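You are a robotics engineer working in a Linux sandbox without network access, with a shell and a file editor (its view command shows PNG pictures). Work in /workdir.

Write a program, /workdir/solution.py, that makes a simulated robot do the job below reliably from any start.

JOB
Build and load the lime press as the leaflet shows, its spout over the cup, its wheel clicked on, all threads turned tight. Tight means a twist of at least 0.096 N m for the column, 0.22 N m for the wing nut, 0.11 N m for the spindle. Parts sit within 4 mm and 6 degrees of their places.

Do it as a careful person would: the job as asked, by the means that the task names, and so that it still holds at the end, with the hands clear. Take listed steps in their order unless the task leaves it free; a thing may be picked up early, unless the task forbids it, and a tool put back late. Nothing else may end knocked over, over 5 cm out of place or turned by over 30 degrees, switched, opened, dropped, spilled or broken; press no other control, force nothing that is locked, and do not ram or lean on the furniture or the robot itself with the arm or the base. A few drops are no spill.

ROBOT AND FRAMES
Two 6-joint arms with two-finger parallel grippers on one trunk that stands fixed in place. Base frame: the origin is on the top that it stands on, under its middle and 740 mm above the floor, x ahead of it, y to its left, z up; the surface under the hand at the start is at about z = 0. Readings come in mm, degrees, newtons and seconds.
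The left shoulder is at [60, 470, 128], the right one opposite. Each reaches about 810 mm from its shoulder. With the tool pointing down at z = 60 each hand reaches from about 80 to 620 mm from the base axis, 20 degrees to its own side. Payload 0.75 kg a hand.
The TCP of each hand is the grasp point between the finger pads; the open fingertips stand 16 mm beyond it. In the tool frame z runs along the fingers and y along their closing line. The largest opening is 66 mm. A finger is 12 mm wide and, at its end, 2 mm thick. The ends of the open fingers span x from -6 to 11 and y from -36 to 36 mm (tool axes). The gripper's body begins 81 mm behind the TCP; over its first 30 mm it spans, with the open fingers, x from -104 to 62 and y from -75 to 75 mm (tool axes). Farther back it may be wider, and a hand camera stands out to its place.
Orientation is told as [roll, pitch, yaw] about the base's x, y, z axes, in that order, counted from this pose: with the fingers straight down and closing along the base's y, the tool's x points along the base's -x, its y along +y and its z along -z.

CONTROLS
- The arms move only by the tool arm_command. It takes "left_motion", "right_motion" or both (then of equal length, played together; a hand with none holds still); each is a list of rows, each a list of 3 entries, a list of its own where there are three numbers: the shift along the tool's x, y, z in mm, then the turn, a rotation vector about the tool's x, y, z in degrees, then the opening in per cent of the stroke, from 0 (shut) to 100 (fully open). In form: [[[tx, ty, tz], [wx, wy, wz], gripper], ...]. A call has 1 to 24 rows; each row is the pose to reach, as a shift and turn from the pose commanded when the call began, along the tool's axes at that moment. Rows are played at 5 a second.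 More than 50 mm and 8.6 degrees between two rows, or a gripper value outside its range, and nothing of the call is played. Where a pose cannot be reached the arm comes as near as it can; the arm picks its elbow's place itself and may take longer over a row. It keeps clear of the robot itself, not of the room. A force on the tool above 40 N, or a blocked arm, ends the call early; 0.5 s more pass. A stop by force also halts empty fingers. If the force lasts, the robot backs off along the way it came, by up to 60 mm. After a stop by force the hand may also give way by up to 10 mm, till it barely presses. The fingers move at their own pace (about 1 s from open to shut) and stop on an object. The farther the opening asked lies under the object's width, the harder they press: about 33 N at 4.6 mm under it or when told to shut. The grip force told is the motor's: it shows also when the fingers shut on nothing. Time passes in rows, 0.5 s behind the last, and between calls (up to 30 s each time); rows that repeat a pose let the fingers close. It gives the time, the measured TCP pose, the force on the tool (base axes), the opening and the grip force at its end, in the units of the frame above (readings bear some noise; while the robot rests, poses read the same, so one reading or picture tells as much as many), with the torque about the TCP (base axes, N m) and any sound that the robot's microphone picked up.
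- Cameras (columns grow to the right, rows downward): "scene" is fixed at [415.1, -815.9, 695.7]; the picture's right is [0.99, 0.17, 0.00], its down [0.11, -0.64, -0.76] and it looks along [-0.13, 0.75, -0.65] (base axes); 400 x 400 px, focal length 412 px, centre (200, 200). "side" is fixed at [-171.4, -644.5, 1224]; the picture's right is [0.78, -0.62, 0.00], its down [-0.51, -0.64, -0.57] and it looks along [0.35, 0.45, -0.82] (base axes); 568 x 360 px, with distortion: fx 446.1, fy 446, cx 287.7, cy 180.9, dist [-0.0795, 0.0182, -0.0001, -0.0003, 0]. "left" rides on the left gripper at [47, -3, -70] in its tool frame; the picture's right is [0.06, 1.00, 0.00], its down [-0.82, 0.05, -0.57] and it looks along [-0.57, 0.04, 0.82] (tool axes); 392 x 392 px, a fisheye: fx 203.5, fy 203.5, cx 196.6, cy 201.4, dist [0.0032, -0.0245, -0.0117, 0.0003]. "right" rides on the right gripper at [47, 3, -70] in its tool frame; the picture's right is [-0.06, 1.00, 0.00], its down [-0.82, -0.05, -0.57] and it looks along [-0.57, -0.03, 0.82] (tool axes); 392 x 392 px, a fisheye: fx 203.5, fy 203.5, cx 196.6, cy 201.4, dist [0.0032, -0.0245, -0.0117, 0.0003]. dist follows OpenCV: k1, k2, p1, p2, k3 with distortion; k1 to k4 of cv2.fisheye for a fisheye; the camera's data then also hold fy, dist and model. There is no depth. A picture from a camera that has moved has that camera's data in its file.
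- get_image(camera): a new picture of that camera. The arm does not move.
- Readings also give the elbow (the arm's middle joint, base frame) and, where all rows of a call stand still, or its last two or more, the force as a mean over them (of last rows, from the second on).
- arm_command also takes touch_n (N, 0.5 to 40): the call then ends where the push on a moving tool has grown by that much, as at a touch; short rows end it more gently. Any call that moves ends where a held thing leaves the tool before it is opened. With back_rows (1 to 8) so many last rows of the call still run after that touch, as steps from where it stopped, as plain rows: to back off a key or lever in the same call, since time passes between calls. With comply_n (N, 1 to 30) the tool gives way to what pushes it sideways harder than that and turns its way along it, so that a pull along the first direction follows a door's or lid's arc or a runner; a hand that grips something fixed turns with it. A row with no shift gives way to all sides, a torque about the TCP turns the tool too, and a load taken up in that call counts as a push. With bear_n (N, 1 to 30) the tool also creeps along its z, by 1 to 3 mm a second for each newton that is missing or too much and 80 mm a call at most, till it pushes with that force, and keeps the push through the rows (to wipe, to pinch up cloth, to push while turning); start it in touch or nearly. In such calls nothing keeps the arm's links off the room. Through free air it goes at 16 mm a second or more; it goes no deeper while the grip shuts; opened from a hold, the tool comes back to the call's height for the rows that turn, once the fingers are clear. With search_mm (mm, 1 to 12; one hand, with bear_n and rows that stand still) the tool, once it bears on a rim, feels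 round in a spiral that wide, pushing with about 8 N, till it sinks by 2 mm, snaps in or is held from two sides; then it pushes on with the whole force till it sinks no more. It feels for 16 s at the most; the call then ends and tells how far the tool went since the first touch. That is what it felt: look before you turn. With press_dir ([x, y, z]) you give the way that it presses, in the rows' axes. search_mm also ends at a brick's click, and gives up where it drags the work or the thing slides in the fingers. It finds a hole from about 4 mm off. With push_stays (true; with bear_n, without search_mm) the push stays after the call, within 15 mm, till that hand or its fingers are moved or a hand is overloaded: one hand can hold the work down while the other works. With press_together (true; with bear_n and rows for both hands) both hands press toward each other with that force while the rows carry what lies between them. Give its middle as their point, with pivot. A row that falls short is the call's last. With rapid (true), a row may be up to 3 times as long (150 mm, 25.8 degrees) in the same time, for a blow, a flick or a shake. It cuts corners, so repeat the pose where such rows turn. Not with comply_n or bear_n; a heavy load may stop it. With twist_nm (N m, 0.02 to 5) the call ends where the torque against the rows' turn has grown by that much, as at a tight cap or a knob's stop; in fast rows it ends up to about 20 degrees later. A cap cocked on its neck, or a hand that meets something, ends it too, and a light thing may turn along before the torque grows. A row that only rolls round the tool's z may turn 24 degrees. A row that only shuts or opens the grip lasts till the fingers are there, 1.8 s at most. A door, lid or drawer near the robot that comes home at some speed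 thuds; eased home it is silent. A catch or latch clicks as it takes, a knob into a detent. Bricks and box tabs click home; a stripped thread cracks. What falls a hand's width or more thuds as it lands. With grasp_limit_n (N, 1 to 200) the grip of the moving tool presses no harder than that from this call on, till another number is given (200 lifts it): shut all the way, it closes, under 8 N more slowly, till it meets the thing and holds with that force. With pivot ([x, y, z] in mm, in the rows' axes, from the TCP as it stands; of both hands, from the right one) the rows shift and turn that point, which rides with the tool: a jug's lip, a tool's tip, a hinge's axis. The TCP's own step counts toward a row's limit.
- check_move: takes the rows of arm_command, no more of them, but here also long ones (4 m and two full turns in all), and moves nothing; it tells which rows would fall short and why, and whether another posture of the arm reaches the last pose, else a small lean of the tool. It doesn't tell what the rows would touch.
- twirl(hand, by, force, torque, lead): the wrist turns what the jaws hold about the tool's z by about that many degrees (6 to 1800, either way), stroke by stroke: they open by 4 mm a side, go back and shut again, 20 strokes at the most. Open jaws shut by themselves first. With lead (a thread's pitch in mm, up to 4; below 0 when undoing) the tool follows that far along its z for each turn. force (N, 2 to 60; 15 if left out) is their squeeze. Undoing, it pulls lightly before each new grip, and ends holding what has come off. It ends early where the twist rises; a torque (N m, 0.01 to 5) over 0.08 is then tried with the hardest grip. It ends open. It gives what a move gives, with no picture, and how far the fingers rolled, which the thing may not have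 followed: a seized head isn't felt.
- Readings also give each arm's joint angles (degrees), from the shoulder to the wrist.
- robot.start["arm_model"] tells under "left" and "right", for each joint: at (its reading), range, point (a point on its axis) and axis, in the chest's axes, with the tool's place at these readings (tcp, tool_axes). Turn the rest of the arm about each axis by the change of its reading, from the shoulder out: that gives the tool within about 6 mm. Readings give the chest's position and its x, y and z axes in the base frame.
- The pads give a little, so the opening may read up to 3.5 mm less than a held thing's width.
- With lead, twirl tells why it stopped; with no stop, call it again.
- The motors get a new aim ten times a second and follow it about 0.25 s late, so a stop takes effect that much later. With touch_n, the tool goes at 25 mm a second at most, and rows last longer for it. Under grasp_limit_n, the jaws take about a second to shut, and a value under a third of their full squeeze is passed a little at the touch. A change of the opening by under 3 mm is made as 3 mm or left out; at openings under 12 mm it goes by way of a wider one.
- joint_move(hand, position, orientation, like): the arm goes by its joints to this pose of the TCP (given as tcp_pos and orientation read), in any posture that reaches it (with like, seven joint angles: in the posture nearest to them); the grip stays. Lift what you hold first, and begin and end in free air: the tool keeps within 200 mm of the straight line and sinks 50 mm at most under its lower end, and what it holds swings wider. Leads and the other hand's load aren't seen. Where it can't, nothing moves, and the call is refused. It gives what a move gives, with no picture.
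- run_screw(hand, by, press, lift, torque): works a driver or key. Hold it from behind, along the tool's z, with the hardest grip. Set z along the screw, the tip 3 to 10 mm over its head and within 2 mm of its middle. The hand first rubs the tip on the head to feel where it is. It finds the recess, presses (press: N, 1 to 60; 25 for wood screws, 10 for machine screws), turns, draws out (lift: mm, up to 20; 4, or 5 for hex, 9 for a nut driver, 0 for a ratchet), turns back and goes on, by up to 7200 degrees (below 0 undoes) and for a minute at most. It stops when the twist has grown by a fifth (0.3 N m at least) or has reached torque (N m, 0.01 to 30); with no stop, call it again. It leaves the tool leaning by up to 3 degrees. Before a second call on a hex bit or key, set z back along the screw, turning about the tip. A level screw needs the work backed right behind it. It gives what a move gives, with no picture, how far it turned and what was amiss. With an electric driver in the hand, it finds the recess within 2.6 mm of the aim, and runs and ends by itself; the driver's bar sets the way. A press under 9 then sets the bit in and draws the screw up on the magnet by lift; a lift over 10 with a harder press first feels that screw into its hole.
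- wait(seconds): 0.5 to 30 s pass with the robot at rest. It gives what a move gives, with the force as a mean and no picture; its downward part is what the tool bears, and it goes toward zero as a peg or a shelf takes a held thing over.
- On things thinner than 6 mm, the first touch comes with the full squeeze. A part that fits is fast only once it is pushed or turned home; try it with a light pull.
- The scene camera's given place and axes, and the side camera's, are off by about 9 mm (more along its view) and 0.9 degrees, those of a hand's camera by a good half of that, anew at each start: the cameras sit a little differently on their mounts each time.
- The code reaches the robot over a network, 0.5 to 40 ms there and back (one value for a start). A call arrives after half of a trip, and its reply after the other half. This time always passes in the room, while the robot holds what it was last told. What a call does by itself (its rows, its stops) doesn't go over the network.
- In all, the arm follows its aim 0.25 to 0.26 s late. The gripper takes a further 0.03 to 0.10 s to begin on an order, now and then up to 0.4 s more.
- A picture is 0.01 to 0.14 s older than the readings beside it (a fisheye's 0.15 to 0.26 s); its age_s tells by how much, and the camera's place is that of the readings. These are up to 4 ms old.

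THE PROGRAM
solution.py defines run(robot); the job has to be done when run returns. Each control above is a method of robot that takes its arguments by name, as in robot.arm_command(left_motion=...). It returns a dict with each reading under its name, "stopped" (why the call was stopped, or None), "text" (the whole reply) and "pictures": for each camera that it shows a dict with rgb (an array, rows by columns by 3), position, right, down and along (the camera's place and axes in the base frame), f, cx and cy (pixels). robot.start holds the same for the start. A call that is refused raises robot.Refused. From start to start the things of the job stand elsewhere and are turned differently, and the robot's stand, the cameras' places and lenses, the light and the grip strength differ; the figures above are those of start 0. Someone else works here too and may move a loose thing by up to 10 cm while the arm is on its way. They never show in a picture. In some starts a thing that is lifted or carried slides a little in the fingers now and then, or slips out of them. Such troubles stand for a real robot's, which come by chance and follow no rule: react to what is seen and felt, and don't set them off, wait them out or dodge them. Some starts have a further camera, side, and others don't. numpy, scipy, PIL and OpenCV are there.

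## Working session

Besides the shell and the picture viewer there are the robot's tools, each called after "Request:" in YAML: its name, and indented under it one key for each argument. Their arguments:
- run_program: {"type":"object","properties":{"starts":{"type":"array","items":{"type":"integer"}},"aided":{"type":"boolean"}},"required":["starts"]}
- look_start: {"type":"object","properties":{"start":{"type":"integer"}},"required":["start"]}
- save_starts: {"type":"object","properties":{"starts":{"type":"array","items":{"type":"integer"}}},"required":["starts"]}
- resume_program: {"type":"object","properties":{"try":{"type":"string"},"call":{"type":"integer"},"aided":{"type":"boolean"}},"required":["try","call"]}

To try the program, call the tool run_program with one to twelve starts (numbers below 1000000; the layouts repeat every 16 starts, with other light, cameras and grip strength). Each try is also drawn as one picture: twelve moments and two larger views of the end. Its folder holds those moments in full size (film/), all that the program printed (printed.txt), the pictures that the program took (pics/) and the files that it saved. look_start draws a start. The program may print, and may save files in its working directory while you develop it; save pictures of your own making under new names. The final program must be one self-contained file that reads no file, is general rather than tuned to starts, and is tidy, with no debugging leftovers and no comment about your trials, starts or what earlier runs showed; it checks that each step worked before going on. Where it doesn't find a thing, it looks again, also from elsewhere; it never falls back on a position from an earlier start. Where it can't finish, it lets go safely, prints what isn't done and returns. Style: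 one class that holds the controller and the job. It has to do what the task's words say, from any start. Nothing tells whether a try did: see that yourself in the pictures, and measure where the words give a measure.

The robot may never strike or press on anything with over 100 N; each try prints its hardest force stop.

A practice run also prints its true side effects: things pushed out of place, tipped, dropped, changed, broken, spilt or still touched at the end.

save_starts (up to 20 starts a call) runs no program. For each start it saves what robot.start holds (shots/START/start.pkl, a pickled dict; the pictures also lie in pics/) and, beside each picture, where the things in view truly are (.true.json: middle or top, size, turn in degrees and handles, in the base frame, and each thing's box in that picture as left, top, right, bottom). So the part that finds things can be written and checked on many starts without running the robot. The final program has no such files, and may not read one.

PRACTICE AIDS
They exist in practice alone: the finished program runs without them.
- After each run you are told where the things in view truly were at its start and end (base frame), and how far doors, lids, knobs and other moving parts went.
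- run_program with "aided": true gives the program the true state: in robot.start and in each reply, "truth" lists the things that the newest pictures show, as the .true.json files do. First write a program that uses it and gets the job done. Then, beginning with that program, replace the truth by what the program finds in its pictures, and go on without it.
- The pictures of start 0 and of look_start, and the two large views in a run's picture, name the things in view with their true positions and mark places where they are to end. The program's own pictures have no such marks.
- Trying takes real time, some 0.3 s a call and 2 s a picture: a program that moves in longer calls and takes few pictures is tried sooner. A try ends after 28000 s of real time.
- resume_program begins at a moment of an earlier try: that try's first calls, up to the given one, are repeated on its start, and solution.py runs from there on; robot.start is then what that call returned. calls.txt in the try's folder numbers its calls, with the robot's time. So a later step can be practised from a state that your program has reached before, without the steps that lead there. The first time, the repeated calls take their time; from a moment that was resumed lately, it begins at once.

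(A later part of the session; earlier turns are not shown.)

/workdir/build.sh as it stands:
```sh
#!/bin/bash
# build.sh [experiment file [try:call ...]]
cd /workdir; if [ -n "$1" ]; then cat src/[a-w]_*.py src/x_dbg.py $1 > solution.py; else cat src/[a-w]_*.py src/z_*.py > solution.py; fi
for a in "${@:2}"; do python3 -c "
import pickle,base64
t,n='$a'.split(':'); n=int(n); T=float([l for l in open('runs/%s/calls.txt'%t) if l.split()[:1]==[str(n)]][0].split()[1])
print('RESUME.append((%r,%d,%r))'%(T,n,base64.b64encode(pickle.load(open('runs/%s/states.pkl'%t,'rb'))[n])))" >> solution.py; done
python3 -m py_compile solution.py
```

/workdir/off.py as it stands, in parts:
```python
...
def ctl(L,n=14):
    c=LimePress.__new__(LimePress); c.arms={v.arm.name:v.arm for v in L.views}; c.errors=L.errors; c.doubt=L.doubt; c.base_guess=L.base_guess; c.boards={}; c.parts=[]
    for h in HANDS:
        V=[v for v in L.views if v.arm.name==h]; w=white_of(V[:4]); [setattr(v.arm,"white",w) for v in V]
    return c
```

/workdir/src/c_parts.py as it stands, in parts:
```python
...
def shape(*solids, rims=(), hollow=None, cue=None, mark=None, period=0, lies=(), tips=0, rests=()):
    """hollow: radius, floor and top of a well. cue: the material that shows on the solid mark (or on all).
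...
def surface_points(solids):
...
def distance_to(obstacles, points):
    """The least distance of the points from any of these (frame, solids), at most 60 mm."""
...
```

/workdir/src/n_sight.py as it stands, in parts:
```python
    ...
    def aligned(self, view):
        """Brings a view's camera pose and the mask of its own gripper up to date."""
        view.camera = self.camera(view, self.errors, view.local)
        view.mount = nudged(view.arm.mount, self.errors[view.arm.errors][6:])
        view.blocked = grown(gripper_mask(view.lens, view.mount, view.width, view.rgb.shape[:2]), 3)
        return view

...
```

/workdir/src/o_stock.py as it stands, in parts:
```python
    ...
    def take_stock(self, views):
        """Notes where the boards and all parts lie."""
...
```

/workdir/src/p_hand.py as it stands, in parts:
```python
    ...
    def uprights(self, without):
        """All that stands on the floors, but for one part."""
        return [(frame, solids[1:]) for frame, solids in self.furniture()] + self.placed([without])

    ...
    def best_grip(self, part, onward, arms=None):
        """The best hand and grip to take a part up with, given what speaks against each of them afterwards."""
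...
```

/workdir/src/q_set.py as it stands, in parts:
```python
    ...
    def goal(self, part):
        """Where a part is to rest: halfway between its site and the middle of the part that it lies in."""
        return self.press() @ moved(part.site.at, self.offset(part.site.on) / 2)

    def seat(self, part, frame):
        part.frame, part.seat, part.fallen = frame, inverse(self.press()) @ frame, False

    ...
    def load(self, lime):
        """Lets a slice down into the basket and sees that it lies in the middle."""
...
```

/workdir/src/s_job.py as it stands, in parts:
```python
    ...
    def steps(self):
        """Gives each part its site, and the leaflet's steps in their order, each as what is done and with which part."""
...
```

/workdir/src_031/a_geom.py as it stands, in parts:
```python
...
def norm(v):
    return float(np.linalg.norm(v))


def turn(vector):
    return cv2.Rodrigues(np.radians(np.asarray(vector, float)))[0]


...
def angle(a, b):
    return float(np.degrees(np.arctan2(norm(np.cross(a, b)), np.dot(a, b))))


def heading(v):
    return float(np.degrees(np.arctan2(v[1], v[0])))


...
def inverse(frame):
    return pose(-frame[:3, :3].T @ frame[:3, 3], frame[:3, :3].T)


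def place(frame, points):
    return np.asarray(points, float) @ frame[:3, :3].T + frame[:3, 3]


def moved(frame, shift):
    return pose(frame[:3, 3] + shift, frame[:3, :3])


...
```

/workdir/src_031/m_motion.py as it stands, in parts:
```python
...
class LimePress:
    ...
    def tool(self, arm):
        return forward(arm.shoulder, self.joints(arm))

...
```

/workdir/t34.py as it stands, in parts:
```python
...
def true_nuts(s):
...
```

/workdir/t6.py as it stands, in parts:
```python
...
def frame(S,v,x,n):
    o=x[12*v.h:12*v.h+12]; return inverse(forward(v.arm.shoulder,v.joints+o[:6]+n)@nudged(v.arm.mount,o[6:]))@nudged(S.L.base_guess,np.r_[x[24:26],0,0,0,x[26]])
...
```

```bash
cd /workdir; cat src/q_set.py src/r_turn.py
```

```text
    # ------------------------------------------------------------ looking at the press

    def in_view(self, without=()):
        """The parts as they may hide others from a camera, those in the hands included."""
        for arm in self.arms.values():
            if arm.load:
                arm.load.frame = self.tool(arm) @ arm.hold
        return self.placed(without)

    def sight_base(self, view):
        """Takes up where the base stands now; tells whether that is near where it was, or None if it is hidden."""
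        self.doubt[24:, 24:] += np.diag([0.8, 0.8, 0.3]) ** 2
        DEBUG and setattr(self, "was", self.base())
        seen = self.learn_from_base(view, (8, 5, 3, 2.5), self.in_view())
        view.arm.local = view.local
        DEBUG and (seen is False or norm(difference(self.base(), self.was)) > 1) and print("  base", seen, difference(self.base(), self.was)[[0, 1, 5]])
        return seen

    def sight_crossbar(self, views):
        """Takes up where the views show the top of the press; tells whether they do."""
        bar = next(part for part in self.parts if part.kind == "crossbar")
        fitted = [part for part in self.parts if part.seat is not None and part.site.high and part.kind in TOP_RIMS]
        form = crossbar_with([(part.kind, (inverse(bar.seat) @ part.seat)[:3, 3]) for part in fitted])
        hiding = self.in_view([bar, *fitted, *(part for part in self.parts if part.kind == "column")])
        expected = self.base() @ bar.seat
        fits = [fit_part(form, guess, views, (1.5, 1.5, 0.8, 0.2, 0.2, 1), (3, 2.5, 2), hiding=hiding)
                for guess in best_shifts(form, [expected], views, (7.5, 7.5, 0), hiding)]
        best = max(fits, key=lambda result: result.support - 0.015 * norm((result.frame - expected)[:3, 3]))
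        DEBUG and (best.support < 0.42 or norm((best.frame - expected)[:2, 3]) > 2.5) and print("  bar %.2f" % best.support, best.count, difference(best.frame, expected)[[0, 1, 2, 5]])
        if best.support < 0.33:
            return False
        self.drift = best.frame @ inverse(expected)
        self.follow_base()
        return True

    def sight_site(self, arm, site):
        """Takes a look at a site; tells whether the base, and whether the top of the press, may be trusted."""
        view = self.look(arm)
        seen = self.sight_base(view)
        if arm.load:
            self.check_hold(arm, view)
        return seen is not False, not site.high or self.sight_crossbar([view])

    def face(self, arm, site, pose_of):
        """Takes the hand to a pose over a site and makes sure that the site is where it is thought to be."""
        self.travel(arm, pose_of(), pace=36)
        if not all(self.sight_site(arm, site)):
            self.find_base_again(arm)
            self.travel(arm, pose_of(), pace=36)
            if not self.sight_site(arm, site)[1]:
                raise Trouble("the crossbar is not where it should be")

    # ------------------------------------------------------------ setting parts in their places

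    def offset(self, part):
        """How far a seated part lies off the middle of its site, in the base's axes."""
        return np.zeros(3) if part is None or part.seat is None else (part.seat - part.site.at)[:3, 3] * [1, 1, 0]

    def goal(self, part):
        """Where a part is to rest: halfway between its site and the middle of the part that it lies in."""
        return self.press() @ moved(part.site.at, self.offset(part.site.on) / 2)

    def seat(self, part, frame):
        part.frame, part.seat, part.fallen = frame, inverse(self.press()) @ frame, False

    def turns_of(self, part):
        period = 15 if part.kind == "nut" else part.shape.period or 15
        return [pose(rotation=turn(Z * yaw)) for yaw in range(0, 360, period)]

    def height(self, arm, goal):
        """How far the load is above a goal."""
        return place(self.tool(arm) @ arm.hold, arm.grip.point * [1, 1, 0])[2] - goal[2, 3]

    def hold_at(self, arm, goal, height, shift=np.zeros(3)):
        return moved(goal, shift + Z * height) @ inverse(arm.hold)

    def hover(self, arm):
        """Brings the load over its site and takes a look at both; gives its goal, turned as the hand likes it."""
        part, site = arm.load, arm.load.site
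        for _ in range(3):
            uprights, before, spins = self.uprights(part), arm.hold, self.turns_of(part)
            strains = [self.end_strain(arm, self.hold_at(arm, self.goal(part) @ spin, site.release), arm.grip,
                                       site.entry + 12 - site.release, uprights, slack=4) for spin in spins]
            if min(strains) == np.inf:
                raise Trouble(f"the {part.kind} lies badly in the fingers")
            spin = spins[np.argmin(strains)]
            self.face(arm, site, lambda: self.hold_at(arm, self.goal(part) @ spin, site.entry + 12))
            if norm(difference(arm.hold, before)[3:]) < 6:
                break
        return self.goal(part) @ spin

    def press_to(self, arm, goal, height):
        """Lowers the load towards a height; gives the height that it gets to."""
        start = self.height(arm, goal)
        heights = list(np.linspace(start, height, int(abs(start - height) / 3) + 2)[1:]) + [height]
        self.run_joints(arm, [joints_for(arm.shoulder, self.hold_at(arm, goal, h)) for h in heights], contact=True)
        return self.height(arm, goal)

    def poke(self, arm, goal):
        """Lowers the load onto its seat from just above; gives the height at which it comes to rest."""
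        site = arm.load.site
        self.slide(arm, self.hold_at(arm, goal, site.entry + 7), 5)
        self.settle(arm, self.hold_at(arm, goal, site.entry + 3), max(0.6, site.step / 2.5))
        error = (self.tool(arm) @ arm.hold)[:3, 3] - goal[:3, 3]
        if norm(error[:2]) > 5:
            raise Trouble(f"the {arm.load.kind} cannot be brought over its place")
        reached = self.press_to(arm, goal, max(site.entry - 6.5, -2.5))
        if site.entry - SURELY_IN < reached < site.entry + 3 and (self.reply[arm.name + "_ft_force"][2] < 6 or site.push > 9):
            reached = self.press_to(arm, goal, max(site.entry - site.push, -site.push / 2))
        DEBUG and print("  poke", (goal - self.goal(arm.load))[:3, 3], "at", error, "reached %.1f" % (reached - site.entry), self.reply[arm.name + "_ft_force"])
        return reached

    def feed(self, arm, goal):
        """Pokes the load at its seat until it sinks past the entry; gives the goal as it has been felt.

        Where it does not go in at once, the height of the rim tells how far off the camera has been along its line
        of sight, and the load is tried in widening rings round the place that follows from that.
        """
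        site, tool = arm.load.site, self.tool(arm)
        sight = unit(goal[:3, 3] + Z * site.entry - place(tool, arm.mount[:3, 3]))
        rim = self.poke(arm, goal) if site.sink > 3 else -np.inf
        if -np.inf < rim < site.entry - SURELY_IN:
            return goal
        if rim < site.entry - 2:
            rim = self.poke(arm, moved(goal, unit(tool[:3, 1] * [1, 1, 0]) * (4.5 if site.sink > 3 else 6)))
        error = np.clip(rim - site.entry, -4, 6)
        goal = moved(goal, Z * error + (error - 0.4) * np.array([*sight[:2], 0]) * sight[2] / max(sight[2] ** 2, 0.5))
        rings = [ring * site.step * turn(Z * (at + 30 * ring)) @ X for ring in (1, 2) for at in range(0, 360, 60 // ring)]
        for shift in [np.zeros(3)] + rings[:18 if arm.load.attempt else 6]:
            if self.poke(arm, moved(goal, shift)) < site.entry - site.sink:
                return moved(goal, shift)
        self.slide(arm, self.hold_at(arm, goal, site.entry + 12), 5)
        raise Trouble(f"the {arm.load.kind} does not go into its place")

    def lower(self, arm, goal):
        """Lowers the load from over its seat and lets go of it."""
        part, site = arm.load, arm.load.site
        if site.release >= site.entry:
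            self.settle(arm, self.hold_at(arm, goal, site.entry + 3))
            self.settle(arm, self.hold_at(arm, goal, site.release))
        else:
            felt = self.feed(arm, goal)
            if self.height(arm, felt) > site.release + 1 and site.sink > 3:
                self.press_to(arm, felt, site.release)
            if part.kind == "column" and felt is not goal:
                self.check_hold(arm, self.look(arm))
                if norm((self.tool(arm) @ arm.hold - felt)[:2, 3]) > 7:
                    raise Trouble("the column has slid off its stud")
        self.let_go(arm, min(arm.grip.opening, arm.grip.width + (4.5 if part.kind == "lime" else 9)))
        self.seat(part, moved(goal, Z * site.release * (part.kind in THREADS)))
        self.grip(arm, OPEN)

    def set_in(self, part):
        """Takes up a part, unless a hand holds it already, and sets it on its site."""
        arm = self.holder(part) or self.pick(part)
        self.lower(arm, self.hover(arm))

    def holder(self, part):
        return next((arm for arm in self.arms.values() if arm.load is part), None)

    def two_views(self, part):
        arm = self.busy or self.nearest_arm(part.frame[:3, 3])
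        views = [self.look(arm)] if self.busy else []
        while len(views) < 2:
            views.append(self.look_at(arm, part, views))
        return views

    def inspect(self, part, views):
        """Tells whether the views show a part on its seat; if they do not, it counts as loose again."""
        form, site = part.shape, part.site
        for view in views:
            self.sight_base(view)
        views = [self.aligned(view) for view in views]
        if site.high:
            self.sight_crossbar(views)
        goal, hiding = self.goal(part), self.in_view([part])
        rise = np.clip(part.frame[2, 3] - goal[2, 3], 0, site.release) * (part.kind in THREADS)
        guess = pose(goal[:3, 3] + Z * rise, turn(Z * heading(part.frame[:3, 0])))
        seated = refit(form, spun(form, guess), views, (site.slack[0] + 2, site.slack[0] + 2, 1), 0.4, hiding)
        if form.period == 360:
            seated = aim_spout(form, seated.frame, views, hiding)
        loose = refit(form, [pose(guess[:3, 3], seated.frame[:3, :3])], views, (7.5, 7.5, 12), 4, hiding)
        found = loose if 0.85 * loose.support > seated.support else seated
        offset = (inverse(self.press()) @ found.frame - site.at)[:3, 3] * [1, 1, 0]
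        above, yaw = (found.frame - guess)[2, 3], heading(found.frame[:3, 0]) - heading(goal[:3, 0])
        errors = [max(norm(offset), norm(offset - self.offset(site.on))), above, -above, angle(found.frame[:3, 2], Z),
                  abs(wrap(yaw)) * (form.period == 360)]
        DEBUG and print("  inspect", part.kind, "%.2f %.2f" % (seated.support, loose.support), offset[:2], np.array(errors))
        if found.support < 0.25 or (errors > site.slack * (1 + 0.18 * part.attempt)).any():
            part.frame, part.seat, part.fallen = found.frame, None, True
            return False
        offset *= min(1.0, site.play / (norm(offset) + 1e-6))
        self.seat(part, self.press() @ moved(site.at, offset + Z * rise) @ pose(rotation=turn(Z * yaw * (part.kind != "crossbar"))))
        return True

    def turns_up(self, part):
        """Tells whether a part that has given trouble rests on its seat after all."""
        if not part.fallen or self.holder(part):
            return False
        self.find_base_again(self.busy or self.nearest_arm(self.goal(part)[:3, 3]))
        views = self.locate(part)
        return norm((part.frame - self.goal(part))[:2, 3]) < 12 and self.inspect(part, views)

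    def stack(self, part):
        """Sets a part in its place and sees that it sits there."""
        if not self.turns_up(part):
            if part.seat is None:
                self.set_in(part)
            if not self.inspect(part, self.two_views(part)):
                raise Trouble(f"the {part.kind} does not sit in its place")

    def load(self, lime):
        """Lets a slice down into the basket and sees that it lies in the middle."""
        basket = lime.site.on
        if basket.seat is None:
            self.stack(basket)
        self.stack(lime)
        for _ in range(2 * (lime.attempt < 3)):
            if max(norm(self.offset(lime)), norm(self.offset(lime) - self.offset(basket))) > 2.7:
                self.centre(lime, basket)
                self.stack(basket)
                self.stack(lime)

    def centre(self, lime, basket):
        """Lifts the basket off the disc and pushes a slice to the middle with its wall."""
        plan = self.plan(basket, arms=[self.busy])
        if plan:
            arm = self.grasp(basket, plan, self.two_views(basket))
            goal, lift = pose(self.goal(basket)[:3, 3], turn(Z * heading(basket.frame[:3, 0]))), basket.site.entry + 4
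            self.slide(arm, moved(self.tool(arm), Z * lift), 4)
            self.sight_site(arm, basket.site)
            goal[:3, 3] = self.goal(basket)[:3, 3]
            push = unit((goal - lime.frame)[:3, 3] * [1, 1, 0]) * LIME_ROOM
            self.settle(arm, self.hold_at(arm, goal, lift, 0.5 * push), 1.0, 2)
            self.settle(arm, self.hold_at(arm, goal, lift, push), 0.7, 1)
            DEBUG and print("  centre", push, (self.tool(arm) @ arm.hold - goal)[:3, 3])
            self.lower(arm, goal)

    # ------------------------------------------------------------ turning threads

    def over(self, arm, point, depth, roll):
        """The most upright tool pose that has a point between the pads, with the wrist at this roll."""
        azimuth = heading(point - arm.shoulder)
        for lean in np.arange(0, 40, 0.5):
            axes = tool_axes(azimuth, lean)
            tool = pose(point - axes[:, 2] * (PAD[2] - depth), axes)
            if norm(tool[:3, 3] - HAND_LENGTH * tool[:3, 2] - arm.shoulder) < 599:
                break
        return tool @ pose(rotation=turn(Z * roll))

    def twist(self, arm):
        """The torque that the wrist exerts clockwise."""
        return -float(self.read_pose(arm.name)[:3, 2] @ self.reply[arm.name + "_moment"])

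    def wrist(self, arm):
        return self.read_joints(arm)[5]

    def roll(self, arm, by, pace=23.0, **options):
        """Rolls the wrist; gives how far it has gone."""
        start = self.wrist(arm)
        steps = np.linspace(0, by, int(abs(by) / pace) + 2)[1:]
        self.send(arm, [pose(rotation=turn(Z * step)) for step in steps], **options)
        return self.wrist(arm) - start

    def to_go(self, part):
        """How far a threaded part has still to go down."""
        return (part.seat - part.site.at)[2, 3]

    def round_thread(self, arm, part, roll, rise=0.0):
        """The tool pose with the fingers round a threaded part, or that far above."""
        thread = THREADS[part.kind]
        depth = min(thread.depth, self.to_go(part) + thread.height - 3)
        return self.over(arm, part.frame[:3, 3] + Z * (thread.height + rise), depth, roll) @ pose(-X * thread.shift)

    def stroke(self, arm, part):
        """The wrist's roll at the start of a stroke, and the stroke's length.

        A nut is held between its wings. A leaning hand keeps its pads nearly upright until the thread has taken well.
        """
        if part.kind == "nut":
            return wrap(heading(part.frame[:3, 3] - arm.shoulder) - heading(part.frame[:3, 0]) + 60, 180) - 60, 180.0
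        turns = (part.site.release - self.to_go(part)) / THREADS[part.kind].pitch
        lean = angle(self.round_thread(arm, part, 0)[:3, 2], -Z)
        half = np.degrees(np.arcsin(min(1.0, (4 + 7 * turns) / max(lean, 1.0))))
        return -half, 2 * half

    def wrist_friction(self, arm):
        """The torque that it takes to roll the empty hand."""
        self.roll(arm, -20)
        readings = []
        for _ in range(4):
            self.roll(arm, 5)
            readings.append(self.twist(arm))
        return float(np.clip(np.median(readings), 0.02, 0.2))

    def fasten(self, part):
        """Sets a threaded part on its thread and turns it down until it is tight."""
        if not self.turns_up(part) and part.seat is None:
            self.set_in(part)
        thread, arm = THREADS[part.kind], self.nearest_arm(part.frame[:3, 3])
        start, clear = self.stroke(arm, part)[0], part.shape.height - thread.height + thread.depth + 10
        self.face(arm, part.site, lambda: self.round_thread(arm, part, start, clear))
        self.grip(arm, thread.opening, grasp_limit_n=thread.squeeze)
        friction = self.wrist_friction(arm)
        self.slide(arm, self.round_thread(arm, part, start, clear / 2), 8)
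        DEBUG and print("  wind", part.kind, arm.name, "lean %.1f" % angle(self.tool(arm)[:3, 2], -Z), "start %.0f friction %.2f" % (start, friction))
        try:
            self.wind(arm, part, friction)
        finally:
            self.grip(arm, thread.opening, grasp_limit_n=200)
            self.slide(arm, moved(self.tool(arm), Z * clear), 12)
            self.grip(arm, OPEN)

    def wind(self, arm, part, friction):
        """Turns a part down its thread, stroke by stroke, and tightens it at the end."""
        thread, site, overdue = THREADS[part.kind], part.site, 0.0
        for count in range(32):
            self.regrip(arm, part, thread.squeeze, look=count % 2 == 0)
            if part.kind == "spindle" and self.to_go(part) > site.release - 3:
                self.slide(arm, moved(self.tool(arm), -Z * 5), 3, contact=True)
            near_end = self.to_go(part) < 0.2 * site.release
            length = min(self.stroke(arm, part)[1], 160 - self.wrist(arm))
            gone = self.turn_down(arm, part, length, pace=12.0 if near_end else 23.0, twist_nm=thread.notice)
            overdue += gone * (self.to_go(part) < 0.01)
            DEBUG and print("  stroke %d gone %.0f left %.1f M %.2f w %.1f" % (count, gone, self.to_go(part), self.twist(arm), self.width(arm)), difference(self.tool(arm), self.round_thread(arm, part, self.wrist(arm)))[:3], near_truth(self, part))
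            if (self.reply["stopped"] or overdue > 300) and self.tighten(arm, part, friction):
                if self.to_go(part) < 0.2 * site.release or self.tighten(arm, part, friction, anew=True):
                    return self.seat(part, moved(part.frame, -Z * self.to_go(part)))
            if overdue > 1100:
                break
        part.seat, part.fallen = None, True
        raise Trouble(f"the {part.kind} does not get tight")

    def holds(self, arm, part):
        """Whether the opening tells that the fingers are on the round body of a threaded part."""
        low, high = THREADS[part.kind].held
        return low < self.width(arm) < high

    def regrip(self, arm, part, squeeze, look=False, start=None):
        """Opens the fingers, rolls them back, centres them anew round a threaded part and shuts them on it.

        Round a nut they roll well above the crossbar, and a quarter turn on where they have met its wings.
        """
        thread, winged = THREADS[part.kind], part.kind == "nut"
        for attempt, along in enumerate((0, 0, 0, 2.5, -2.5)):
            roll = self.stroke(arm, part)[0] if start is None else start
            if self.width(arm) < thread.opening - 3:
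                self.grip(arm, thread.opening)
            if winged:
                arm.opening = 62
                self.slide(arm, self.round_thread(arm, part, self.wrist(arm), 9), 5)
            if abs(roll - self.wrist(arm)) > 4:
                self.roll(arm, roll - self.wrist(arm))
            if (look or attempt) and not any(self.sight_site(arm, part.site)):
                raise Trouble("the press has been moved")
            arm.opening = thread.opening
            goal = self.round_thread(arm, part, roll) @ pose(-X * along)
            error = difference(self.tool(arm), goal)
            if norm(error[:2]) > 1.0 or abs(error[2]) > 2.0:
                self.settle(arm, goal)
            self.grip(arm, thread.width - 4.7, grasp_limit_n=squeeze)
            if self.holds(arm, part):
                return
            DEBUG and print("  missed", self.width(arm), difference(self.tool(arm), goal)[:3])
            if winged and self.width(arm) > 24:
                self.seat(part, pose(part.frame[:3, 3], turn(Z * heading(self.tool(arm)[:3, 1]))))
        part.seat, part.fallen = None, True
        raise Trouble(f"the {part.kind} is not on its thread")

    def turn_down(self, arm, part, by, **options):
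        """Turns a held part on its thread and notes how far it has come; gives the turn."""
        gone = self.roll(arm, by, **options)
        drop = min(THREADS[part.kind].pitch * gone / 360, self.to_go(part))
        self.seat(part, pose(part.frame[:3, 3] - Z * drop, turn(Z * heading(self.tool(arm)[:3, 0]))))
        return gone

    def tighten(self, arm, part, friction, anew=False):
        """Turns on in small steps with the full squeeze; tells whether the thread holds the wanted torque.

        The fingers slip on a round part before its thread can come to harm; a nut is turned by its wings.
        """
        winged, tight, torques = part.kind == "nut", THREADS[part.kind].tight, []
        if anew or not winged or self.wrist(arm) > 45 or not self.holds(arm, part):
            self.regrip(arm, part, 200, look=anew, start=None if winged else -25.0)
        self.grip(arm, THREADS[part.kind].width - 8, grasp_limit_n=200)
        while self.holds(arm, part) and self.wrist(arm) < 160 and len(torques) < (28 if winged else 10):
            self.turn_down(arm, part, 4 if winged else 5)
            torques.append(self.twist(arm) - friction)
            if torques[-1] > tight if winged else len(torques) > 4 and np.median(torques[-4:]) > tight:
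                DEBUG and print("  tight", np.array(torques).round(2).tolist(), "w", self.width(arm), near_truth(self, part))
                return self.holds(arm, part)
            if len(torques) > 5 and max(torques[-5:]) < 0.07:
                break
        DEBUG and print("  not tight", np.array(torques).round(2).tolist(), "w", self.width(arm), near_truth(self, part))
        return False

    # ------------------------------------------------------------ the wheel

    def click_on(self, wheel):
        """Sets the wheel on the spindle's peg and presses on it with the fingertips until it clicks."""
        if not self.turns_up(wheel) and wheel.seat is None:
            self.clicked = False
            self.set_in(wheel)

        def top():
            return place(self.goal(wheel), Z * (wheel.shape.height + wheel.site.release))

        arm = self.nearest_arm(top())
        if not self.clicked:
            self.face(arm, wheel.site, lambda: self.over(arm, top() + Z * 22, 0, 0))
            self.grip(arm, 0, grasp_limit_n=200)
            self.settle(arm, self.over(arm, top() + Z * 3, 0, 0), 1.2)
            for force in (8, 14, 20, 25, 30, 30):
                self.send(arm, [np.eye(4)] * 6, bear_n=force, press_dir=(-self.tool(arm)[2, :3]).tolist())
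                off = place(self.tool(arm), Z * PAD[2]) - top()
                DEBUG and print("  press", force, off, self.reply[arm.name + "_ft_force"], self.clicked)
                if self.clicked or norm(off[:2]) > 12 or off[2] < -10:
                    break
            self.slide(arm, moved(self.tool(arm), Z * 12), 6)
            self.slide(arm, self.over(arm, top() + Z * 30, 0, 0), 10)
            self.grip(arm, OPEN)
        if not self.inspect(wheel, self.two_views(wheel)) or not self.clicked:
            raise Trouble("the wheel has not clicked on")
```

```bash
cd /workdir; cat src/s_job.py src/x_dbg.py src/z_run.py ex_full.py; cat t34.py
```

```text
    # ------------------------------------------------------------ the job

    def steps(self):
        """Gives each part its site, and the leaflet's steps in their order, each as what is done and with which part."""
        parts = {kind: [part for part in self.parts if part.kind == kind] for kind in SHAPES}
        (cup,), (pan,), (disc,), (basket,), (plunger,), (bar,), (spindle,), (wheel,) = (parts[kind] for kind in (
            "cup", "pan", "disc", "basket", "plunger", "crossbar", "spindle", "wheel"))
        sides, threaded = (STUD_SPAN, -STUD_SPAN), (8, 6, 6, 12, 0)
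        steps = [
            (self.stack, cup, site([RING_AT, 0, PLATE_TOP], 7.3, play=2, slack=(3.8, 3.5, 3.5, 5, 0))),
            (self.stack, pan, site([PRESS_AT, 0, 52], 8, 1.6, yaw=180, play=1.5)),
            (self.stack, disc, site([PRESS_AT, 0, 63.2], 8, 1.3, on=pan, play=4)),
            (self.stack, basket, site([PRESS_AT, 0, 63.2], 8, on=disc, play=6)),
            *((self.load, lime, site([PRESS_AT, 0, 125.2 - drop], drop, release=drop, on=basket, play=9, slack=(10, 14, 7, 25, 0)))
              for lime, drop in zip(parts["lime"], (54, 42))),
            (self.stack, plunger, site([PRESS_AT, 0, 96.2], 29, release=1, on=basket, play=8)),
            *((self.fasten, column, site([PRESS_AT, side, PLATE_TOP], 16, release=5, slack=threaded))
              for column, side in zip(parts["column"], sides)),
            (self.stack, bar, site([PRESS_AT, 0, 156.5], 28.5, 1.0, yaw=90, slack=(5, 4.5, 4.5, 4, 0))),
            *((self.stack, washer, site([PRESS_AT, side, 168.5], 16.5, 1.3, release=5.5, high=True, slack=(5, 9, 7, 25, 0)))
              for washer, side in zip(parts["washer"], sides)),
            *((self.fasten, nut, site([PRESS_AT, side, 171], 14, 1.5, release=7.5, high=True, slack=threaded))
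              for nut, side in zip(parts["nut"], sides)),
            (self.fasten, spindle, site([PRESS_AT, 0, 152], 22.5, 2.0, release=20, sink=1.35, high=True, slack=threaded)),
            (self.click_on, wheel, site([PRESS_AT, 0, 218], 12, 1.3, release=2, push=18, high=True, slack=(5, 7, 7, 8, 0))),
        ]
        for _, part, part.site in steps:
            part.attempt = 0
        return [(self.move_off, part) for part in parts["nut"] + [spindle]] + [step[:2] for step in steps]

    def move_off(self, part):
        """Lays a small part that lies close to the base farther off, while the press is not yet in the way."""
        def close():
            return distance_to([(self.base(), [PLATE])], place(part.frame, part.shape.middle)[None]) < 59

        if part.attempt < 3 and part.frame is not None and close():
            views = self.locate(part)
            if close() and not self.stand_up(part, views):
                self.lay_anew(part, views, 80)

    def carry_out(self, action, part):
        """Does one step; after trouble it clears the hand and tries again."""
        searches = 0
        for part.attempt in range(7):
            try:
                return action(part)
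            except (Trouble, self.robot.Refused) as trouble:
                print(f"{trouble}.")
                with contextlib.suppress(Trouble, self.robot.Refused):
                    self.recover(put_back=part.attempt % 2 or action == self.move_off)
                searches += isinstance(trouble, Missing)
                if searches > 1:
                    break
        raise Trouble(f"the {part.kind} cannot be fitted")

    def recover(self, put_back):
        """Raises the working hand; an empty one is opened, a load may be put back to be taken anew."""
        arm = self.busy
        if arm is None:
            return
        if not arm.load:
            self.grip(arm, min(OPEN, self.width(arm) + 10), grasp_limit_n=200)
        tool = self.tool(arm)
        ways = [moved(tool, Z * 25), tool @ pose(-Z * 25), moved(tool, Z * 15 + unit(arm.shoulder - tool[:3, 3]) * 15)]
        obstacles, carried = self.obstacles([arm.load]), self.carried_points(arm)
        best = max(ways, key=lambda way: self.room_at(arm, way, obstacles, carried))
        if reach_to_spare(arm.shoulder, best) > 0:
            self.slide(arm, best, 8)
        if not arm.load:
            self.grip(arm, OPEN)
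        elif put_back:
            arm.load.failures.append((arm, arm.load.source @ inverse(arm.hold)))
            self.put_down(arm, arm.load.source)

    def withdraw(self):
        """Puts down what is still held and takes the hands away from the press."""
        for _ in range(3):
            with contextlib.suppress(Trouble, self.robot.Refused):
                if self.busy and self.busy.load:
                    self.put_down(self.busy, self.busy.load.source)
                if self.busy:
                    self.park(self.busy)
                return
            with contextlib.suppress(Trouble, self.robot.Refused):
                self.recover(put_back=False)

    def prepare(self):
        """Finds the base and the parts, and calibrates both hands at the base."""
        self.take_stock(self.calibrate())
        for arm in self.arms.values():
            for roll, lean in ((0, 25), (50, 5), (-50, 5)):
                with contextlib.suppress(Trouble):
                    self.view_base(arm, roll, lean, 170, 120)
        self.started = True

    def build(self):
        steps = None
        try:
            self.prepare()
            steps = self.steps()
            while steps:
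                self.carry_out(*steps[0])
                steps.pop(0)
            print("The press is built and loaded.")
        except (Trouble, self.robot.Refused) as trouble:
            print(f"Stopped: {trouble}. Not fitted:", ", ".join(part.kind for action, part in steps if action != self.move_off) if steps else "all parts")
        finally:
            self.withdraw()


import pickle,time,traceback,base64,zlib,sys
np.set_printoptions(precision=1,suppress=True,linewidth=200)
T0=time.time(); LOG=[]; TRUTH={}; STATES={}; RESUME=[]
class Spy:
    def __init__(s,robot):
        s.r=robot; s.start=robot.start; s.n=0; s.note(robot.start); s.last=robot.start
    def note(s,r):
        if r.get('truth'):
            T=r['truth']; T=T['things'] if isinstance(T,dict) else T
            for n in {t['name'] for t in T}:
                new=[t for t in T if t['name']==n]
                if len(new)>=len(TRUTH.get(n,[])): TRUTH[n]=new
                else: TRUTH[n]=new+sorted(TRUTH[n],key=lambda o:-min(norm(np.subtract(o['centre'],t['centre'])) for t in new))[:len(TRUTH[n])-len(new)]
    def __getattr__(s,k):
        f=getattr(s.r,k)
        if k=='Refused': return f
        def g(**a):
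            r=f(**a); s.n+=1; s.note(r); s.last=r
            if r.get('stopped') or 'out of reach' in r.get('text','') or any(w in r.get('text','').lower() for w in('sound','click','snap','thud','crack','heard')): print('  [%d %.0fs]'%(s.n,r.get('time',0)),' / '.join(l.replace('; the commanded pose is now the measured one','') for l in r['text'].split('\n') if l and not l.startswith(('left_','right_','chest','time')) and 'joints allow' not in l)[:200])
            return r
        return g
_look=LimePress.look
def look(c,arm,tag=None):
    v=_look(c,arm); v.tag=tag or sys._getframe(1).f_code.co_name; v.n=c.robot.n; v.t=c.reply['time']; v.truth=c.robot.last.get('truth'); v.hold=None if arm.hold is None else arm.hold.copy(); v.load=arm.load and arm.load.kind
    v.errors=c.errors.copy(); v.parts=[(p.kind,None if p.frame is None else p.frame.copy()) for p in c.parts]; LOG.append(v)
    if len(LOG)>24: LOG[-24]=slim(LOG[-24])
    return v
LimePress.look=look
def slim(v):
    d=dict(vars(v)); d['arm']=Data(**{k:x for k,x in vars(v.arm).items() if k not in('load',)})
    for k in ('image','blocked','cues'): d.pop(k,0)
    return Data(**d)
def mark(c,name=''):
    d={k:x for k,x in vars(c).items() if k not in('robot','reply')}
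    STATES[c.robot.n]=zlib.compress(pickle.dumps(d)); pickle.dump(STATES,open('states.pkl','wb')); print('== mark',c.robot.n,'t=%.0f wall=%.0f'%(c.reply['time'],time.time()-T0),name)
def save(c):
    pickle.dump(Data(views=[slim(v) for v in LOG],errors=c.errors,doubt=c.doubt,base_guess=c.base_guess,parts=[(p.kind,p.frame) for p in c.parts]),open('log.pkl','wb'))
    pickle.dump(STATES,open('states.pkl','wb'))
def say(c): print(' / '.join(l for l in c.reply['text'].split('\n') if l and not l.startswith(('left_','right_','chest','time'))))
def tr(name): return [(t['centre'],t['yaw'],t['tilt']) for n in TRUTH if name in n for t in TRUTH[n]]
def rel(name):
    if 'red press base' not in TRUTH: return []
    b=TRUTH['red press base'][0]; R=turn(Z*(b['yaw']+90)).T
    return [((R@(np.array(t['centre'])-[*b['centre'][:2],0])).round(1).tolist(),t['yaw'],t['tilt']) for n in TRUTH if name in n for t in TRUTH[n]]
def P(c,kind,i=0): return [p for p in c.parts if p.kind==kind][i]
def near_truth(c,part):
    m=place(inverse(c.base())@part.frame,part.shape.middle)
    return min(rel(part.kind),key=lambda x:norm(x[0]-m),default='')
def run(robot):
    if RESUME and robot.start.get('time',1)>0:
        if 'right_tcp_pos' not in robot.start: robot.start=robot.wait(seconds=0.5)
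        STATE=min(RESUME,key=lambda r:abs(r[0]-robot.start['time']))[1:]
        c=LimePress.__new__(LimePress); c.robot=Spy(robot); c.robot.n=STATE[0]; c.reply=robot.start; vars(c).update(pickle.loads(zlib.decompress(base64.b64decode(STATE[1]))))
        for p in c.parts: p.shape=SHAPES.get(p.kind,p.shape); [setattr(p,k,getattr(p,k,x)) for k,x in dict(fallen=False,failures=[],attempt=0,hints=None,site=None,source=None).items()]
        c.drift=getattr(c,'drift',np.eye(4))
        for k,b in c.boards.items(): b.shape=TRAY if k=='tray' else BOARD
        if 'right_tcp_pos' not in c.reply: c.reply=robot.wait(seconds=0.5)
    else: c=LimePress(Spy(robot))
    try: experiment(c)
    except Exception: traceback.print_exc(file=sys.stdout)
    finally: save(c)


def run(robot):
    LimePress(robot).build()
def experiment(c):
    if not c.parts: c.prepare(); mark(c)
    steps=c.steps()
    for p in c.parts:
        if p.seat is not None and not p.site.play and getattr(p,'done',0): p.seat[:3,3]=p.site.at[:3,3]
    c.follow_base(); begun=any(getattr(p,'done',0) for p in c.parts)
    try:
        for f,p in steps:
            if f==c.move_off:
                if not begun: c.carry_out(f,p)
            elif not getattr(p,'done',0):
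                c.carry_out(f,p); p.done=1; print('TRUE',p.kind,near_truth(c,p),tr('base')); mark(c,p.kind)
        out='ALL DONE'
    except Trouble as e: out='FAILED %s'%e
    finally: c.withdraw()
    print(' '*700); print(out)
from off import *
import json
LimePress.allowed=lambda *a:True
ROLL=int(sys.argv.pop(1))
def true_nuts(s):
    seen={}
    for f in glob.glob(f'shots/{s}/pics/*.true.json'):
        d=json.load(open(f)); T=d['things'] if isinstance(d,dict) else d
        for t in T:
            if 'nut' in t['name']: seen[tuple(t['centre'])]=t
    out=[]
    for t in seen.values():
        R=turn(Z*t['yaw'])@turn(X*t['tilt'])@turn(Z*(18*ROLL if t['tilt']>80 else 0)); t['centre'][2]+=0.6*(t['tilt']>80); out.append(pose(np.array(t['centre'])-R@SHAPES['nut'].middle,R))
    return out
for s in map(int,sys.argv[1:]):
    try: L=load(f'008_start{s}' if s<12 else f'024_start{s}')
    except Exception as e: print(s,e); continue
    c=ctl(L); c.started=False; c.drift=np.eye(4); c.busy=None; c.reply={'left_grip_width':66,'right_grip_width':66}
    for a in c.arms.values(): a.load=None
    t=time.time(); c.take_stock([c.aligned(v) for v in L.views[:14]]); out=['stock %.0fs missing %s'%(time.time()-t,[p.kind for p in c.parts if p.frame is None])]; c.started=True
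    tn=true_nuts(s)
    for p in [p for p in c.parts if p.kind=='nut']:
        i=int(np.argmin([norm(f[:3,3]-p.frame[:3,3]) for f in tn])); out.append('d%.0f'%norm(place(tn[i]-p.frame,p.shape.middle))); p.frame=tn.pop(i)
    c.locate=lambda p,arm=None:[Data(arm=c.nearest_arm(p.frame[:3,3]))]
    def grasp(part,plan,views): out.append('[%s %s l%d w%d c%d]'%(part.kind,plan.arm.name[0],plan.grip.lean,plan.grip.width,plan.cost)); c.cur=part; return plan.arm
    def put(arm,goal,on_edge=False): c.cur.frame=goal; out.append("->"+str(goal[:3,3].round()))
    c.grasp,c.put_down,c.lift=grasp,put,lambda a:a; c.grip=c.travel=c.slide=c.settle=lambda *a,**k:0; c.tool=lambda a:np.eye(4)
    for f,p in c.steps():
        t=time.time()
        if f==c.move_off:
            d=distance_to([(c.base(),[PLATE])],place(p.frame,p.shape.middle)[None])
            if d<59: out.append('close%.0f'%d); f(p)
        else:
            if p.kind in('nut','spindle'):
                try: c.pick(p)
                except Trouble as e: out.append(str(e))
            c.seat(p,c.goal(p))
        if time.time()-t>4: out.append('(%.0fs)'%(time.time()-t))
    print(s,' '.join(out),flush=True)
```

```bash
cd /workdir; ./build.sh ex_full.py; cat off.py; cat dev.py | head -40; time python3 t34.py 1 5 0
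```

```text
from dev import *
for f in sorted(glob.glob('/workdir/src/[m-w]_*.py'))[:1]: exec(compile(''.join(open(g).read() for g in sorted(glob.glob('/workdir/src/[m-w]_*.py'))),'cls','exec'))
KIND={'slice':'lime'}
def kind_of(t): k=t['name'].split()[-1]; return KIND.get(k,k)
def ctl(L,n=14):
    c=LimePress.__new__(LimePress); c.arms={v.arm.name:v.arm for v in L.views}; c.errors=L.errors; c.doubt=L.doubt; c.base_guess=L.base_guess; c.boards={}; c.parts=[]
    for h in HANDS:
        V=[v for v in L.views if v.arm.name==h]; w=white_of(V[:4]); [setattr(v.arm,"white",w) for v in V]
    return c
import pickle,glob,sys,time
for f in sorted(glob.glob('/workdir/src/[a-l]_*.py')): exec(compile(open(f).read(),f,'exec'))
from vis import sheet
np.set_printoptions(precision=2,suppress=True,linewidth=200)
SH={'left':np.array([60.,470,128]),'right':np.array([60.,-470,128])}
def rd(d,h):
    r,p,y=d[h+'_orientation']; return pose(d[h+'_tcp_pos'],turn(Z*y)@turn(Y*p)@turn(X*r)@DOWN)
def lens_of(p): return Data(f=p['f'],centre=np.array([p['cx'],p['cy']]),dist=p['dist'])
def cam_of(p):
    u,_,v=np.linalg.svd(np.array([p['right'],p['down'],p['along']]).T); return pose(p['position'],u@v)
def hand_of(p,d): return min(HANDS,key=lambda h:norm(p['position']-np.array(d[h+'_tcp_pos'])))
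def draw(rgb,pts,c=None,half=60,k=4,gamma=.8):
    c=np.round(np.median(pts[0],0) if c is None else c).astype(int); c=np.clip(c,half,392-half)
    a=(255*(rgb[c[1]-half:c[1]+half,c[0]-half:c[0]+half,::-1]/255.)**gamma).astype(np.uint8); a=cv2.resize(a,None,fx=k,fy=k,interpolation=cv2.INTER_CUBIC)
    for P,col in zip(pts,[(0,255,0),(255,0,255),(255,255,0),(0,0,255)]):
        for u in (P-c+half+.5)*k:
            if np.all(np.isfinite(u)) and np.abs(u).max()<1e4: cv2.circle(a,(int(u[0]*8-4),int(u[1]*8-4)),7,col,-1,cv2.LINE_AA,3)
    return a
from truthlib import truth
def load(path):
    L=pickle.load(open(f'/workdir/runs/{path}/log.pkl','rb'))
    for v in L.views:
        v.image=colour_image(v.rgb); v.blocked=grown(gripper_mask(v.lens,v.mount,v.width,v.rgb.shape[:2]),3)
    L.base=nudged(L.base_guess,np.r_[L.errors[24:26],0,0,0,L.errors[26]])
    return L
def up(v,g=.8): return np.ascontiguousarray((255*(v.rgb[::-1,::-1,::-1]/255.)**g).astype(np.uint8))
  nudge [-0.26  0.97  0.  ] [ 444.52 -335.78   30.53] cost 7
  nudge [-0. -1.  0.] [ 434.31 -248.29   28.48] cost -3
  nudge [-0.26 -0.97  0.  ] [ 437.79 -284.84   30.53] cost -23
  stand up at [ 345.79 -305.     14.34] tilt 34 tool [ 0.    8.33 -5.53]
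5 stock 18s missing [] d4 d6 [nut r l30 w9 c53] ->[ 346. -305.   14.] [nut r l38 w39 c17] (7s) [nut r l10 w39 c6] [spindle r l46 w28 c22]
  stand up at [ 293.35 -236.65   14.34] tilt 34 tool [ 0.   -8.33 -5.53]
  nudge [0.5  0.87 0.  ] [ 374.5  -348.65   30.5 ] cost -5
  stand up at [ 293.35 -236.65   14.34] tilt 34 tool [ 0.   -8.33 -5.53]
0 stock 17s missing [] d12 d10 [nut r l-15 w9 c50] ->[ 293. -237.   14.] [nut r l20 w39 c13] [nut r l-45 w9 c54] ->[ 293. -237.   14.] [nut r l0 w15 c3] (5s) [spindle r l-64 w28 c34]
real	0m52.189s
user	0m51.946s
sys	0m0.749s
```

```bash
cd /workdir; cat mock.py; ls runs | tail -15; df -h /workdir | tail -1; du -sh runs
```

```text
"""Smoke test: kinematic fake robot, stubbed vision, random troubles. usage: mock.py layout p seed"""
import sys,random
from off import *
s=int(sys.argv[1]); PR=float(sys.argv[2]); random.seed(int(sys.argv[3])); DEBUG=len(sys.argv)>4
def near_truth(c,p): return ''
L=load(f'008_start{s}'); c=ctl(L); c.started=False; c.drift=np.eye(4); c.busy=None; c.clicked=False
for a in c.arms.values(): a.load=a.hold=a.grip=None; a.local=np.zeros(6); a.opening=OPEN
c.reply={'left_grip_width':66,'right_grip_width':66}
c.take_stock([c.aligned(v) for v in L.views[:14]]); c.started=True
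bad=lambda k=1:random.random()<PR*k
def callers():
    f=sys._getframe(1); out={}
    while f: out.setdefault(f.f_code.co_name,f.f_locals); f=f.f_back
    return out
class R:
    class Refused(Exception): pass
    def __init__(s):
        s.q={h:joints_for(a.shoulder,c.facing(a,10,270,230)) for h,a in c.arms.items()}; s.w={h:66. for h in HANDS}; s.n=0; s.m=0; s.turned={}
        s.cmd={h:forward(a.shoulder,s.q[h]+sag(a.shoulder,s.q[h])) for h,a in c.arms.items()}
    def rep(s,**k):
        s.n+=1; r=dict(stopped=None,text='',time=s.n,**{})
        for h,a in c.arms.items():
            T=forward(a.shoulder,s.q[h]); M=T[:3,:3]@DOWN
            r[h+'_tcp_pos']=T[:3,3]; r[h+'_orientation']=np.degrees([np.arctan2(M[2,1],M[2,2]),-np.arcsin(M[2,0]),np.arctan2(M[1,0],M[0,0])])
            r[h+'_grip_width']=s.w[h]; r[h+'_grip_force']=0; r[h+'_ft_force']=np.zeros(3); r[h+'_moment']=-T[:3,2]*s.m
        r.update(k); return r
    def check_move(s,**k): return dict(text='')
    def wait(s,**k): return s.rep()
    def get_image(s,camera): return dict(pictures={camera:dict(rgb=L.views[0].rgb)})
    def arm_command(s,**k):
        h=[h for h in HANDS if h+'_motion' in k][0]; a=c.arms[h]; rows=k[h+'_motion']; assert 0<len(rows)<25,len(rows); C=callers(); x={}; s.m=0.05
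        last=np.eye(4); lim=3 if k.get('rapid') else 1
        for t,w,g in rows:
            assert 0<=g<=100; now=pose(t,turn(w)); d=difference(now,last); last=now
            assert norm(d[:3])<=50*lim and (norm(d[3:])<=8.6*lim or (norm(d[3:5])<1e-3 and abs(d[5])<=24)),(d,list(C))
        s.cmd[h]=s.cmd[h]@last; q=joints_for(a.shoulder,s.cmd[h]); q=q-sag(a.shoulder,q); q=q-sag(a.shoulder,q)+sag(a.shoulder,q+sag(a.shoulder,q))
        s.q[h]=np.clip(s.q[h],q-JOINT_PLAY,q+JOINT_PLAY); want=g*OPEN/100; stop=0
        if 'grasp' in C and want==0: stop=0 if bad() else C['grasp']['grip'].width-1
        elif a.load: stop=0 if bad(.05) else a.grip.width-1
        elif 'wind' in C:
            p=C['wind']['part']; stop=0 if bad(.3) else THREADS[p.kind].width-1
            if 'turn_down' in C:
                s.turned[id(p)]=s.turned.get(id(p),0)+C['turn_down']['by']
                if s.turned[id(p)]>(2150 if p.kind=='nut' else 1400): s.m=0.5; x=dict(stopped='twist' if 'twist_nm' in k else None)
                elif 'twist_nm' in k and bad(.3): x=dict(stopped='twist')
        s.w[h]=max(want,stop)
        if 'bear_n' in k and k['bear_n']>=20 and not bad(3): x=dict(heard='snap')
        if 'travel' in C and bad(.05): x=dict(stopped='force')
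        if x.get('stopped'): s.cmd[h]=forward(a.shoulder,s.q[h])
        return s.rep(**x)
c.robot=R(); c.reply=c.robot.rep()
def fit(sights,frames_of,information,reaches,start=None):
    x=np.zeros(len(information)); F=frames_of(x)
    for si,f in zip(sights,F): assert len(si.edges(inverse(f)[:3,3]))
    if 'inspect' in callers() and len(x)<20 and bad(): x[:2]=3.3
    return Data(x=x,information=information,support=0.7 if not blind[0] else 0.1,count=100)
blind=[0]; _look=LimePress.look
def look(c,arm): blind[0]=bad(.5); return _look(c,arm)
LimePress.look=look
def best_shifts(form,guesses,views,span,hiding=(),count=3): return [guesses[len(guesses)//2 if len(guesses)>60 and len(guesses)!=72 else -1 if len(guesses)==5 else 0]]
def rest_near(form,frame,*a,**k): return Data(frame=frame,support=0.1 if blind[0] else 0.7)
def aim_spout(form,frame,*a,**k): return Data(frame=frame,support=0.7)
def colour_match(*a): return .8
home={id(p):p.frame for p in c.parts}
LimePress.spot=lambda c,p,views:[home[id(p)]] if views and not bad() else []
LimePress.prepare=lambda c:None
_poke=LimePress.poke
def poke(c,arm,goal,shift):
    r=_poke(c,arm,goal,shift); return arm.load.site.entry if norm(shift)>5 or bad(3) else r
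LimePress.poke=poke
def find_patch(*a,**k): return None if bad(5) else c.base()@pose(rotation=turn(Z*90))
import dev,off
for m in (dev,off):
    for n in 'fit best_shifts rest_near aim_spout colour_match find_patch DEBUG near_truth'.split(): setattr(m,n,globals()[n])
_tr=LimePress.travel
def travel(c,arm,goal,pace=48.):
    try: _tr(c,arm,goal,pace)
    except Trouble as e:
        if "free way" in str(e):
            ob,ca=c.obstacles([arm.load]),c.carried_points(arm); print("   ",list(callers())[1:5],arm.load and arm.load.kind,c.tool(arm)[:3,3],goal[:3,3],[round(c.clearance(arm,q,ob,ca),1) for q in (c.joints(arm),joints_for(arm.shoulder,goal))])
        raise
LimePress.travel=travel
t=time.time(); c.build(); print('calls',c.robot.n,'%.0fs'%(time.time()-t))
030_start12
030_start14
030_start3
030_start4
030_start5
031_start0
031_start10
031_start11
031_start13
031_start14
031_start2
031_start3
031_start4
031_start6
031_start7
/dev/vda        252G  5.5G   76G   7% /
3.8G	runs
```

```bash
cd /workdir; cat > t50.py <<'E'
exec(open('t34.py').read().split("for s in map")[0])
s=int(sys.argv[1]); L=load(f'008_start{s}')
c=ctl(L); c.started=False; c.drift=np.eye(4); c.busy=None; c.reply={'left_grip_width':66,'right_grip_width':66}
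for a in c.arms.values(): a.load=None
c.take_stock([c.aligned(v) for v in L.views[:14]]); c.started=True
tn=true_nuts(s)
for p in [p for p in c.parts if p.kind=='nut']:
    i=int(np.argmin([norm(f[:3,3]-p.frame[:3,3]) for f in tn])); p.frame=tn.pop(i)
for f,p in c.steps():
    if f==c.move_off: continue
    if p.kind=='nut': break
    c.seat(p,c.goal(p))
T=c.boards['tray'].frame; print(T[:3,3],heading(T[:3,0]))
for p in [p for p in c.parts if p.kind in('nut','spindle')]:
    print(p.kind,place(p.frame,p.shape.middle),place(inverse(T)@p.frame,p.shape.middle),p.frame[:3,2],(inverse(T)@p.frame)[:3,2])
part=[p for p in c.parts if p.kind=='nut'][int(sys.argv[2])]; src=part.frame
points=place(part.frame,surface_points(part.shape.solids)); ob=c.uprights(part)
for yaw in range(0,360,30):
    way=turn(Z*yaw)@X; out=[]
    for g in (10,20,30,40,55):
        part.frame=moved(src,way*g); t=time.time(); pl=c.best_grip(part,lambda a,g:0 if angle(g.tool[:3,2],-Z)>50 else np.inf)
        out.append('%4.0f %s'%(distance_to(ob,points+way*g),'c%3.0f'%pl.cost if pl else '----'))
    print(yaw,' | '.join(out),'%.2fs'%(time.time()-t))
E
python3 t50.py 1 5 0
```

```text
[ 368.76 -236.24    0.07] -0.5018357737055408
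nut [ 440.  -308.    18.6] [ 71.86 -71.12  18.57] [-1.   -0.05 -0.02] [-1.   -0.06 -0.02]
nut [ 276. -215.   20.] [-92.95  20.44  19.92] [0. 0. 1.] [-0.  0.  1.]
spindle [ 399.25 -417.17   12.38] [  32.07 -180.64   12.39] [-0.72 -0.68  0.16] [-0.71 -0.68  0.16]
0  -10 ---- |  -14 ---- |  -14 ---- |   -8 ---- |   -5 ---- 0.02s
30   -9 ---- |  -15 ---- |  -14 ---- |  -14 ---- |  -11 ---- 0.02s
60   -6 ---- |  -11 ---- |  -13 ---- |  -11 c 26 |   -1 c  3 0.04s
90   -1 ---- |   -1 ---- |   -1 ---- |    2 c  6 |   10 c  3 0.04s
120    4 ---- |    1 ---- |    4 ---- |   -1 c 26 |    1 c  3 0.04s
150    3 ---- |   -2 c 11 |   -3 c 11 |   -3 ---- |   -2 ---- 0.01s
180    5 ---- |    3 c  7 |    3 c  3 |    4 c  3 |    4 c  3 0.04s
210    8 ---- |   13 c 12 |   18 c  3 |   23 c  3 |   31 c  3 0.03s
240    4 ---- |    9 c 21 |   14 c  8 |   20 c  6 |   21 c  3 0.04s
270   -1 ---- |    3 c 15 |    8 c  7 |   13 c  6 |   12 c  3 0.03s
300   -5 ---- |   -5 c 21 |   -1 c  8 |    7 c  6 |   -4 ---- 0.02s
330   -9 ---- |   -7 ---- |   -6 c 29 |   -4 c 16 |   -0 c 16 0.02s
```

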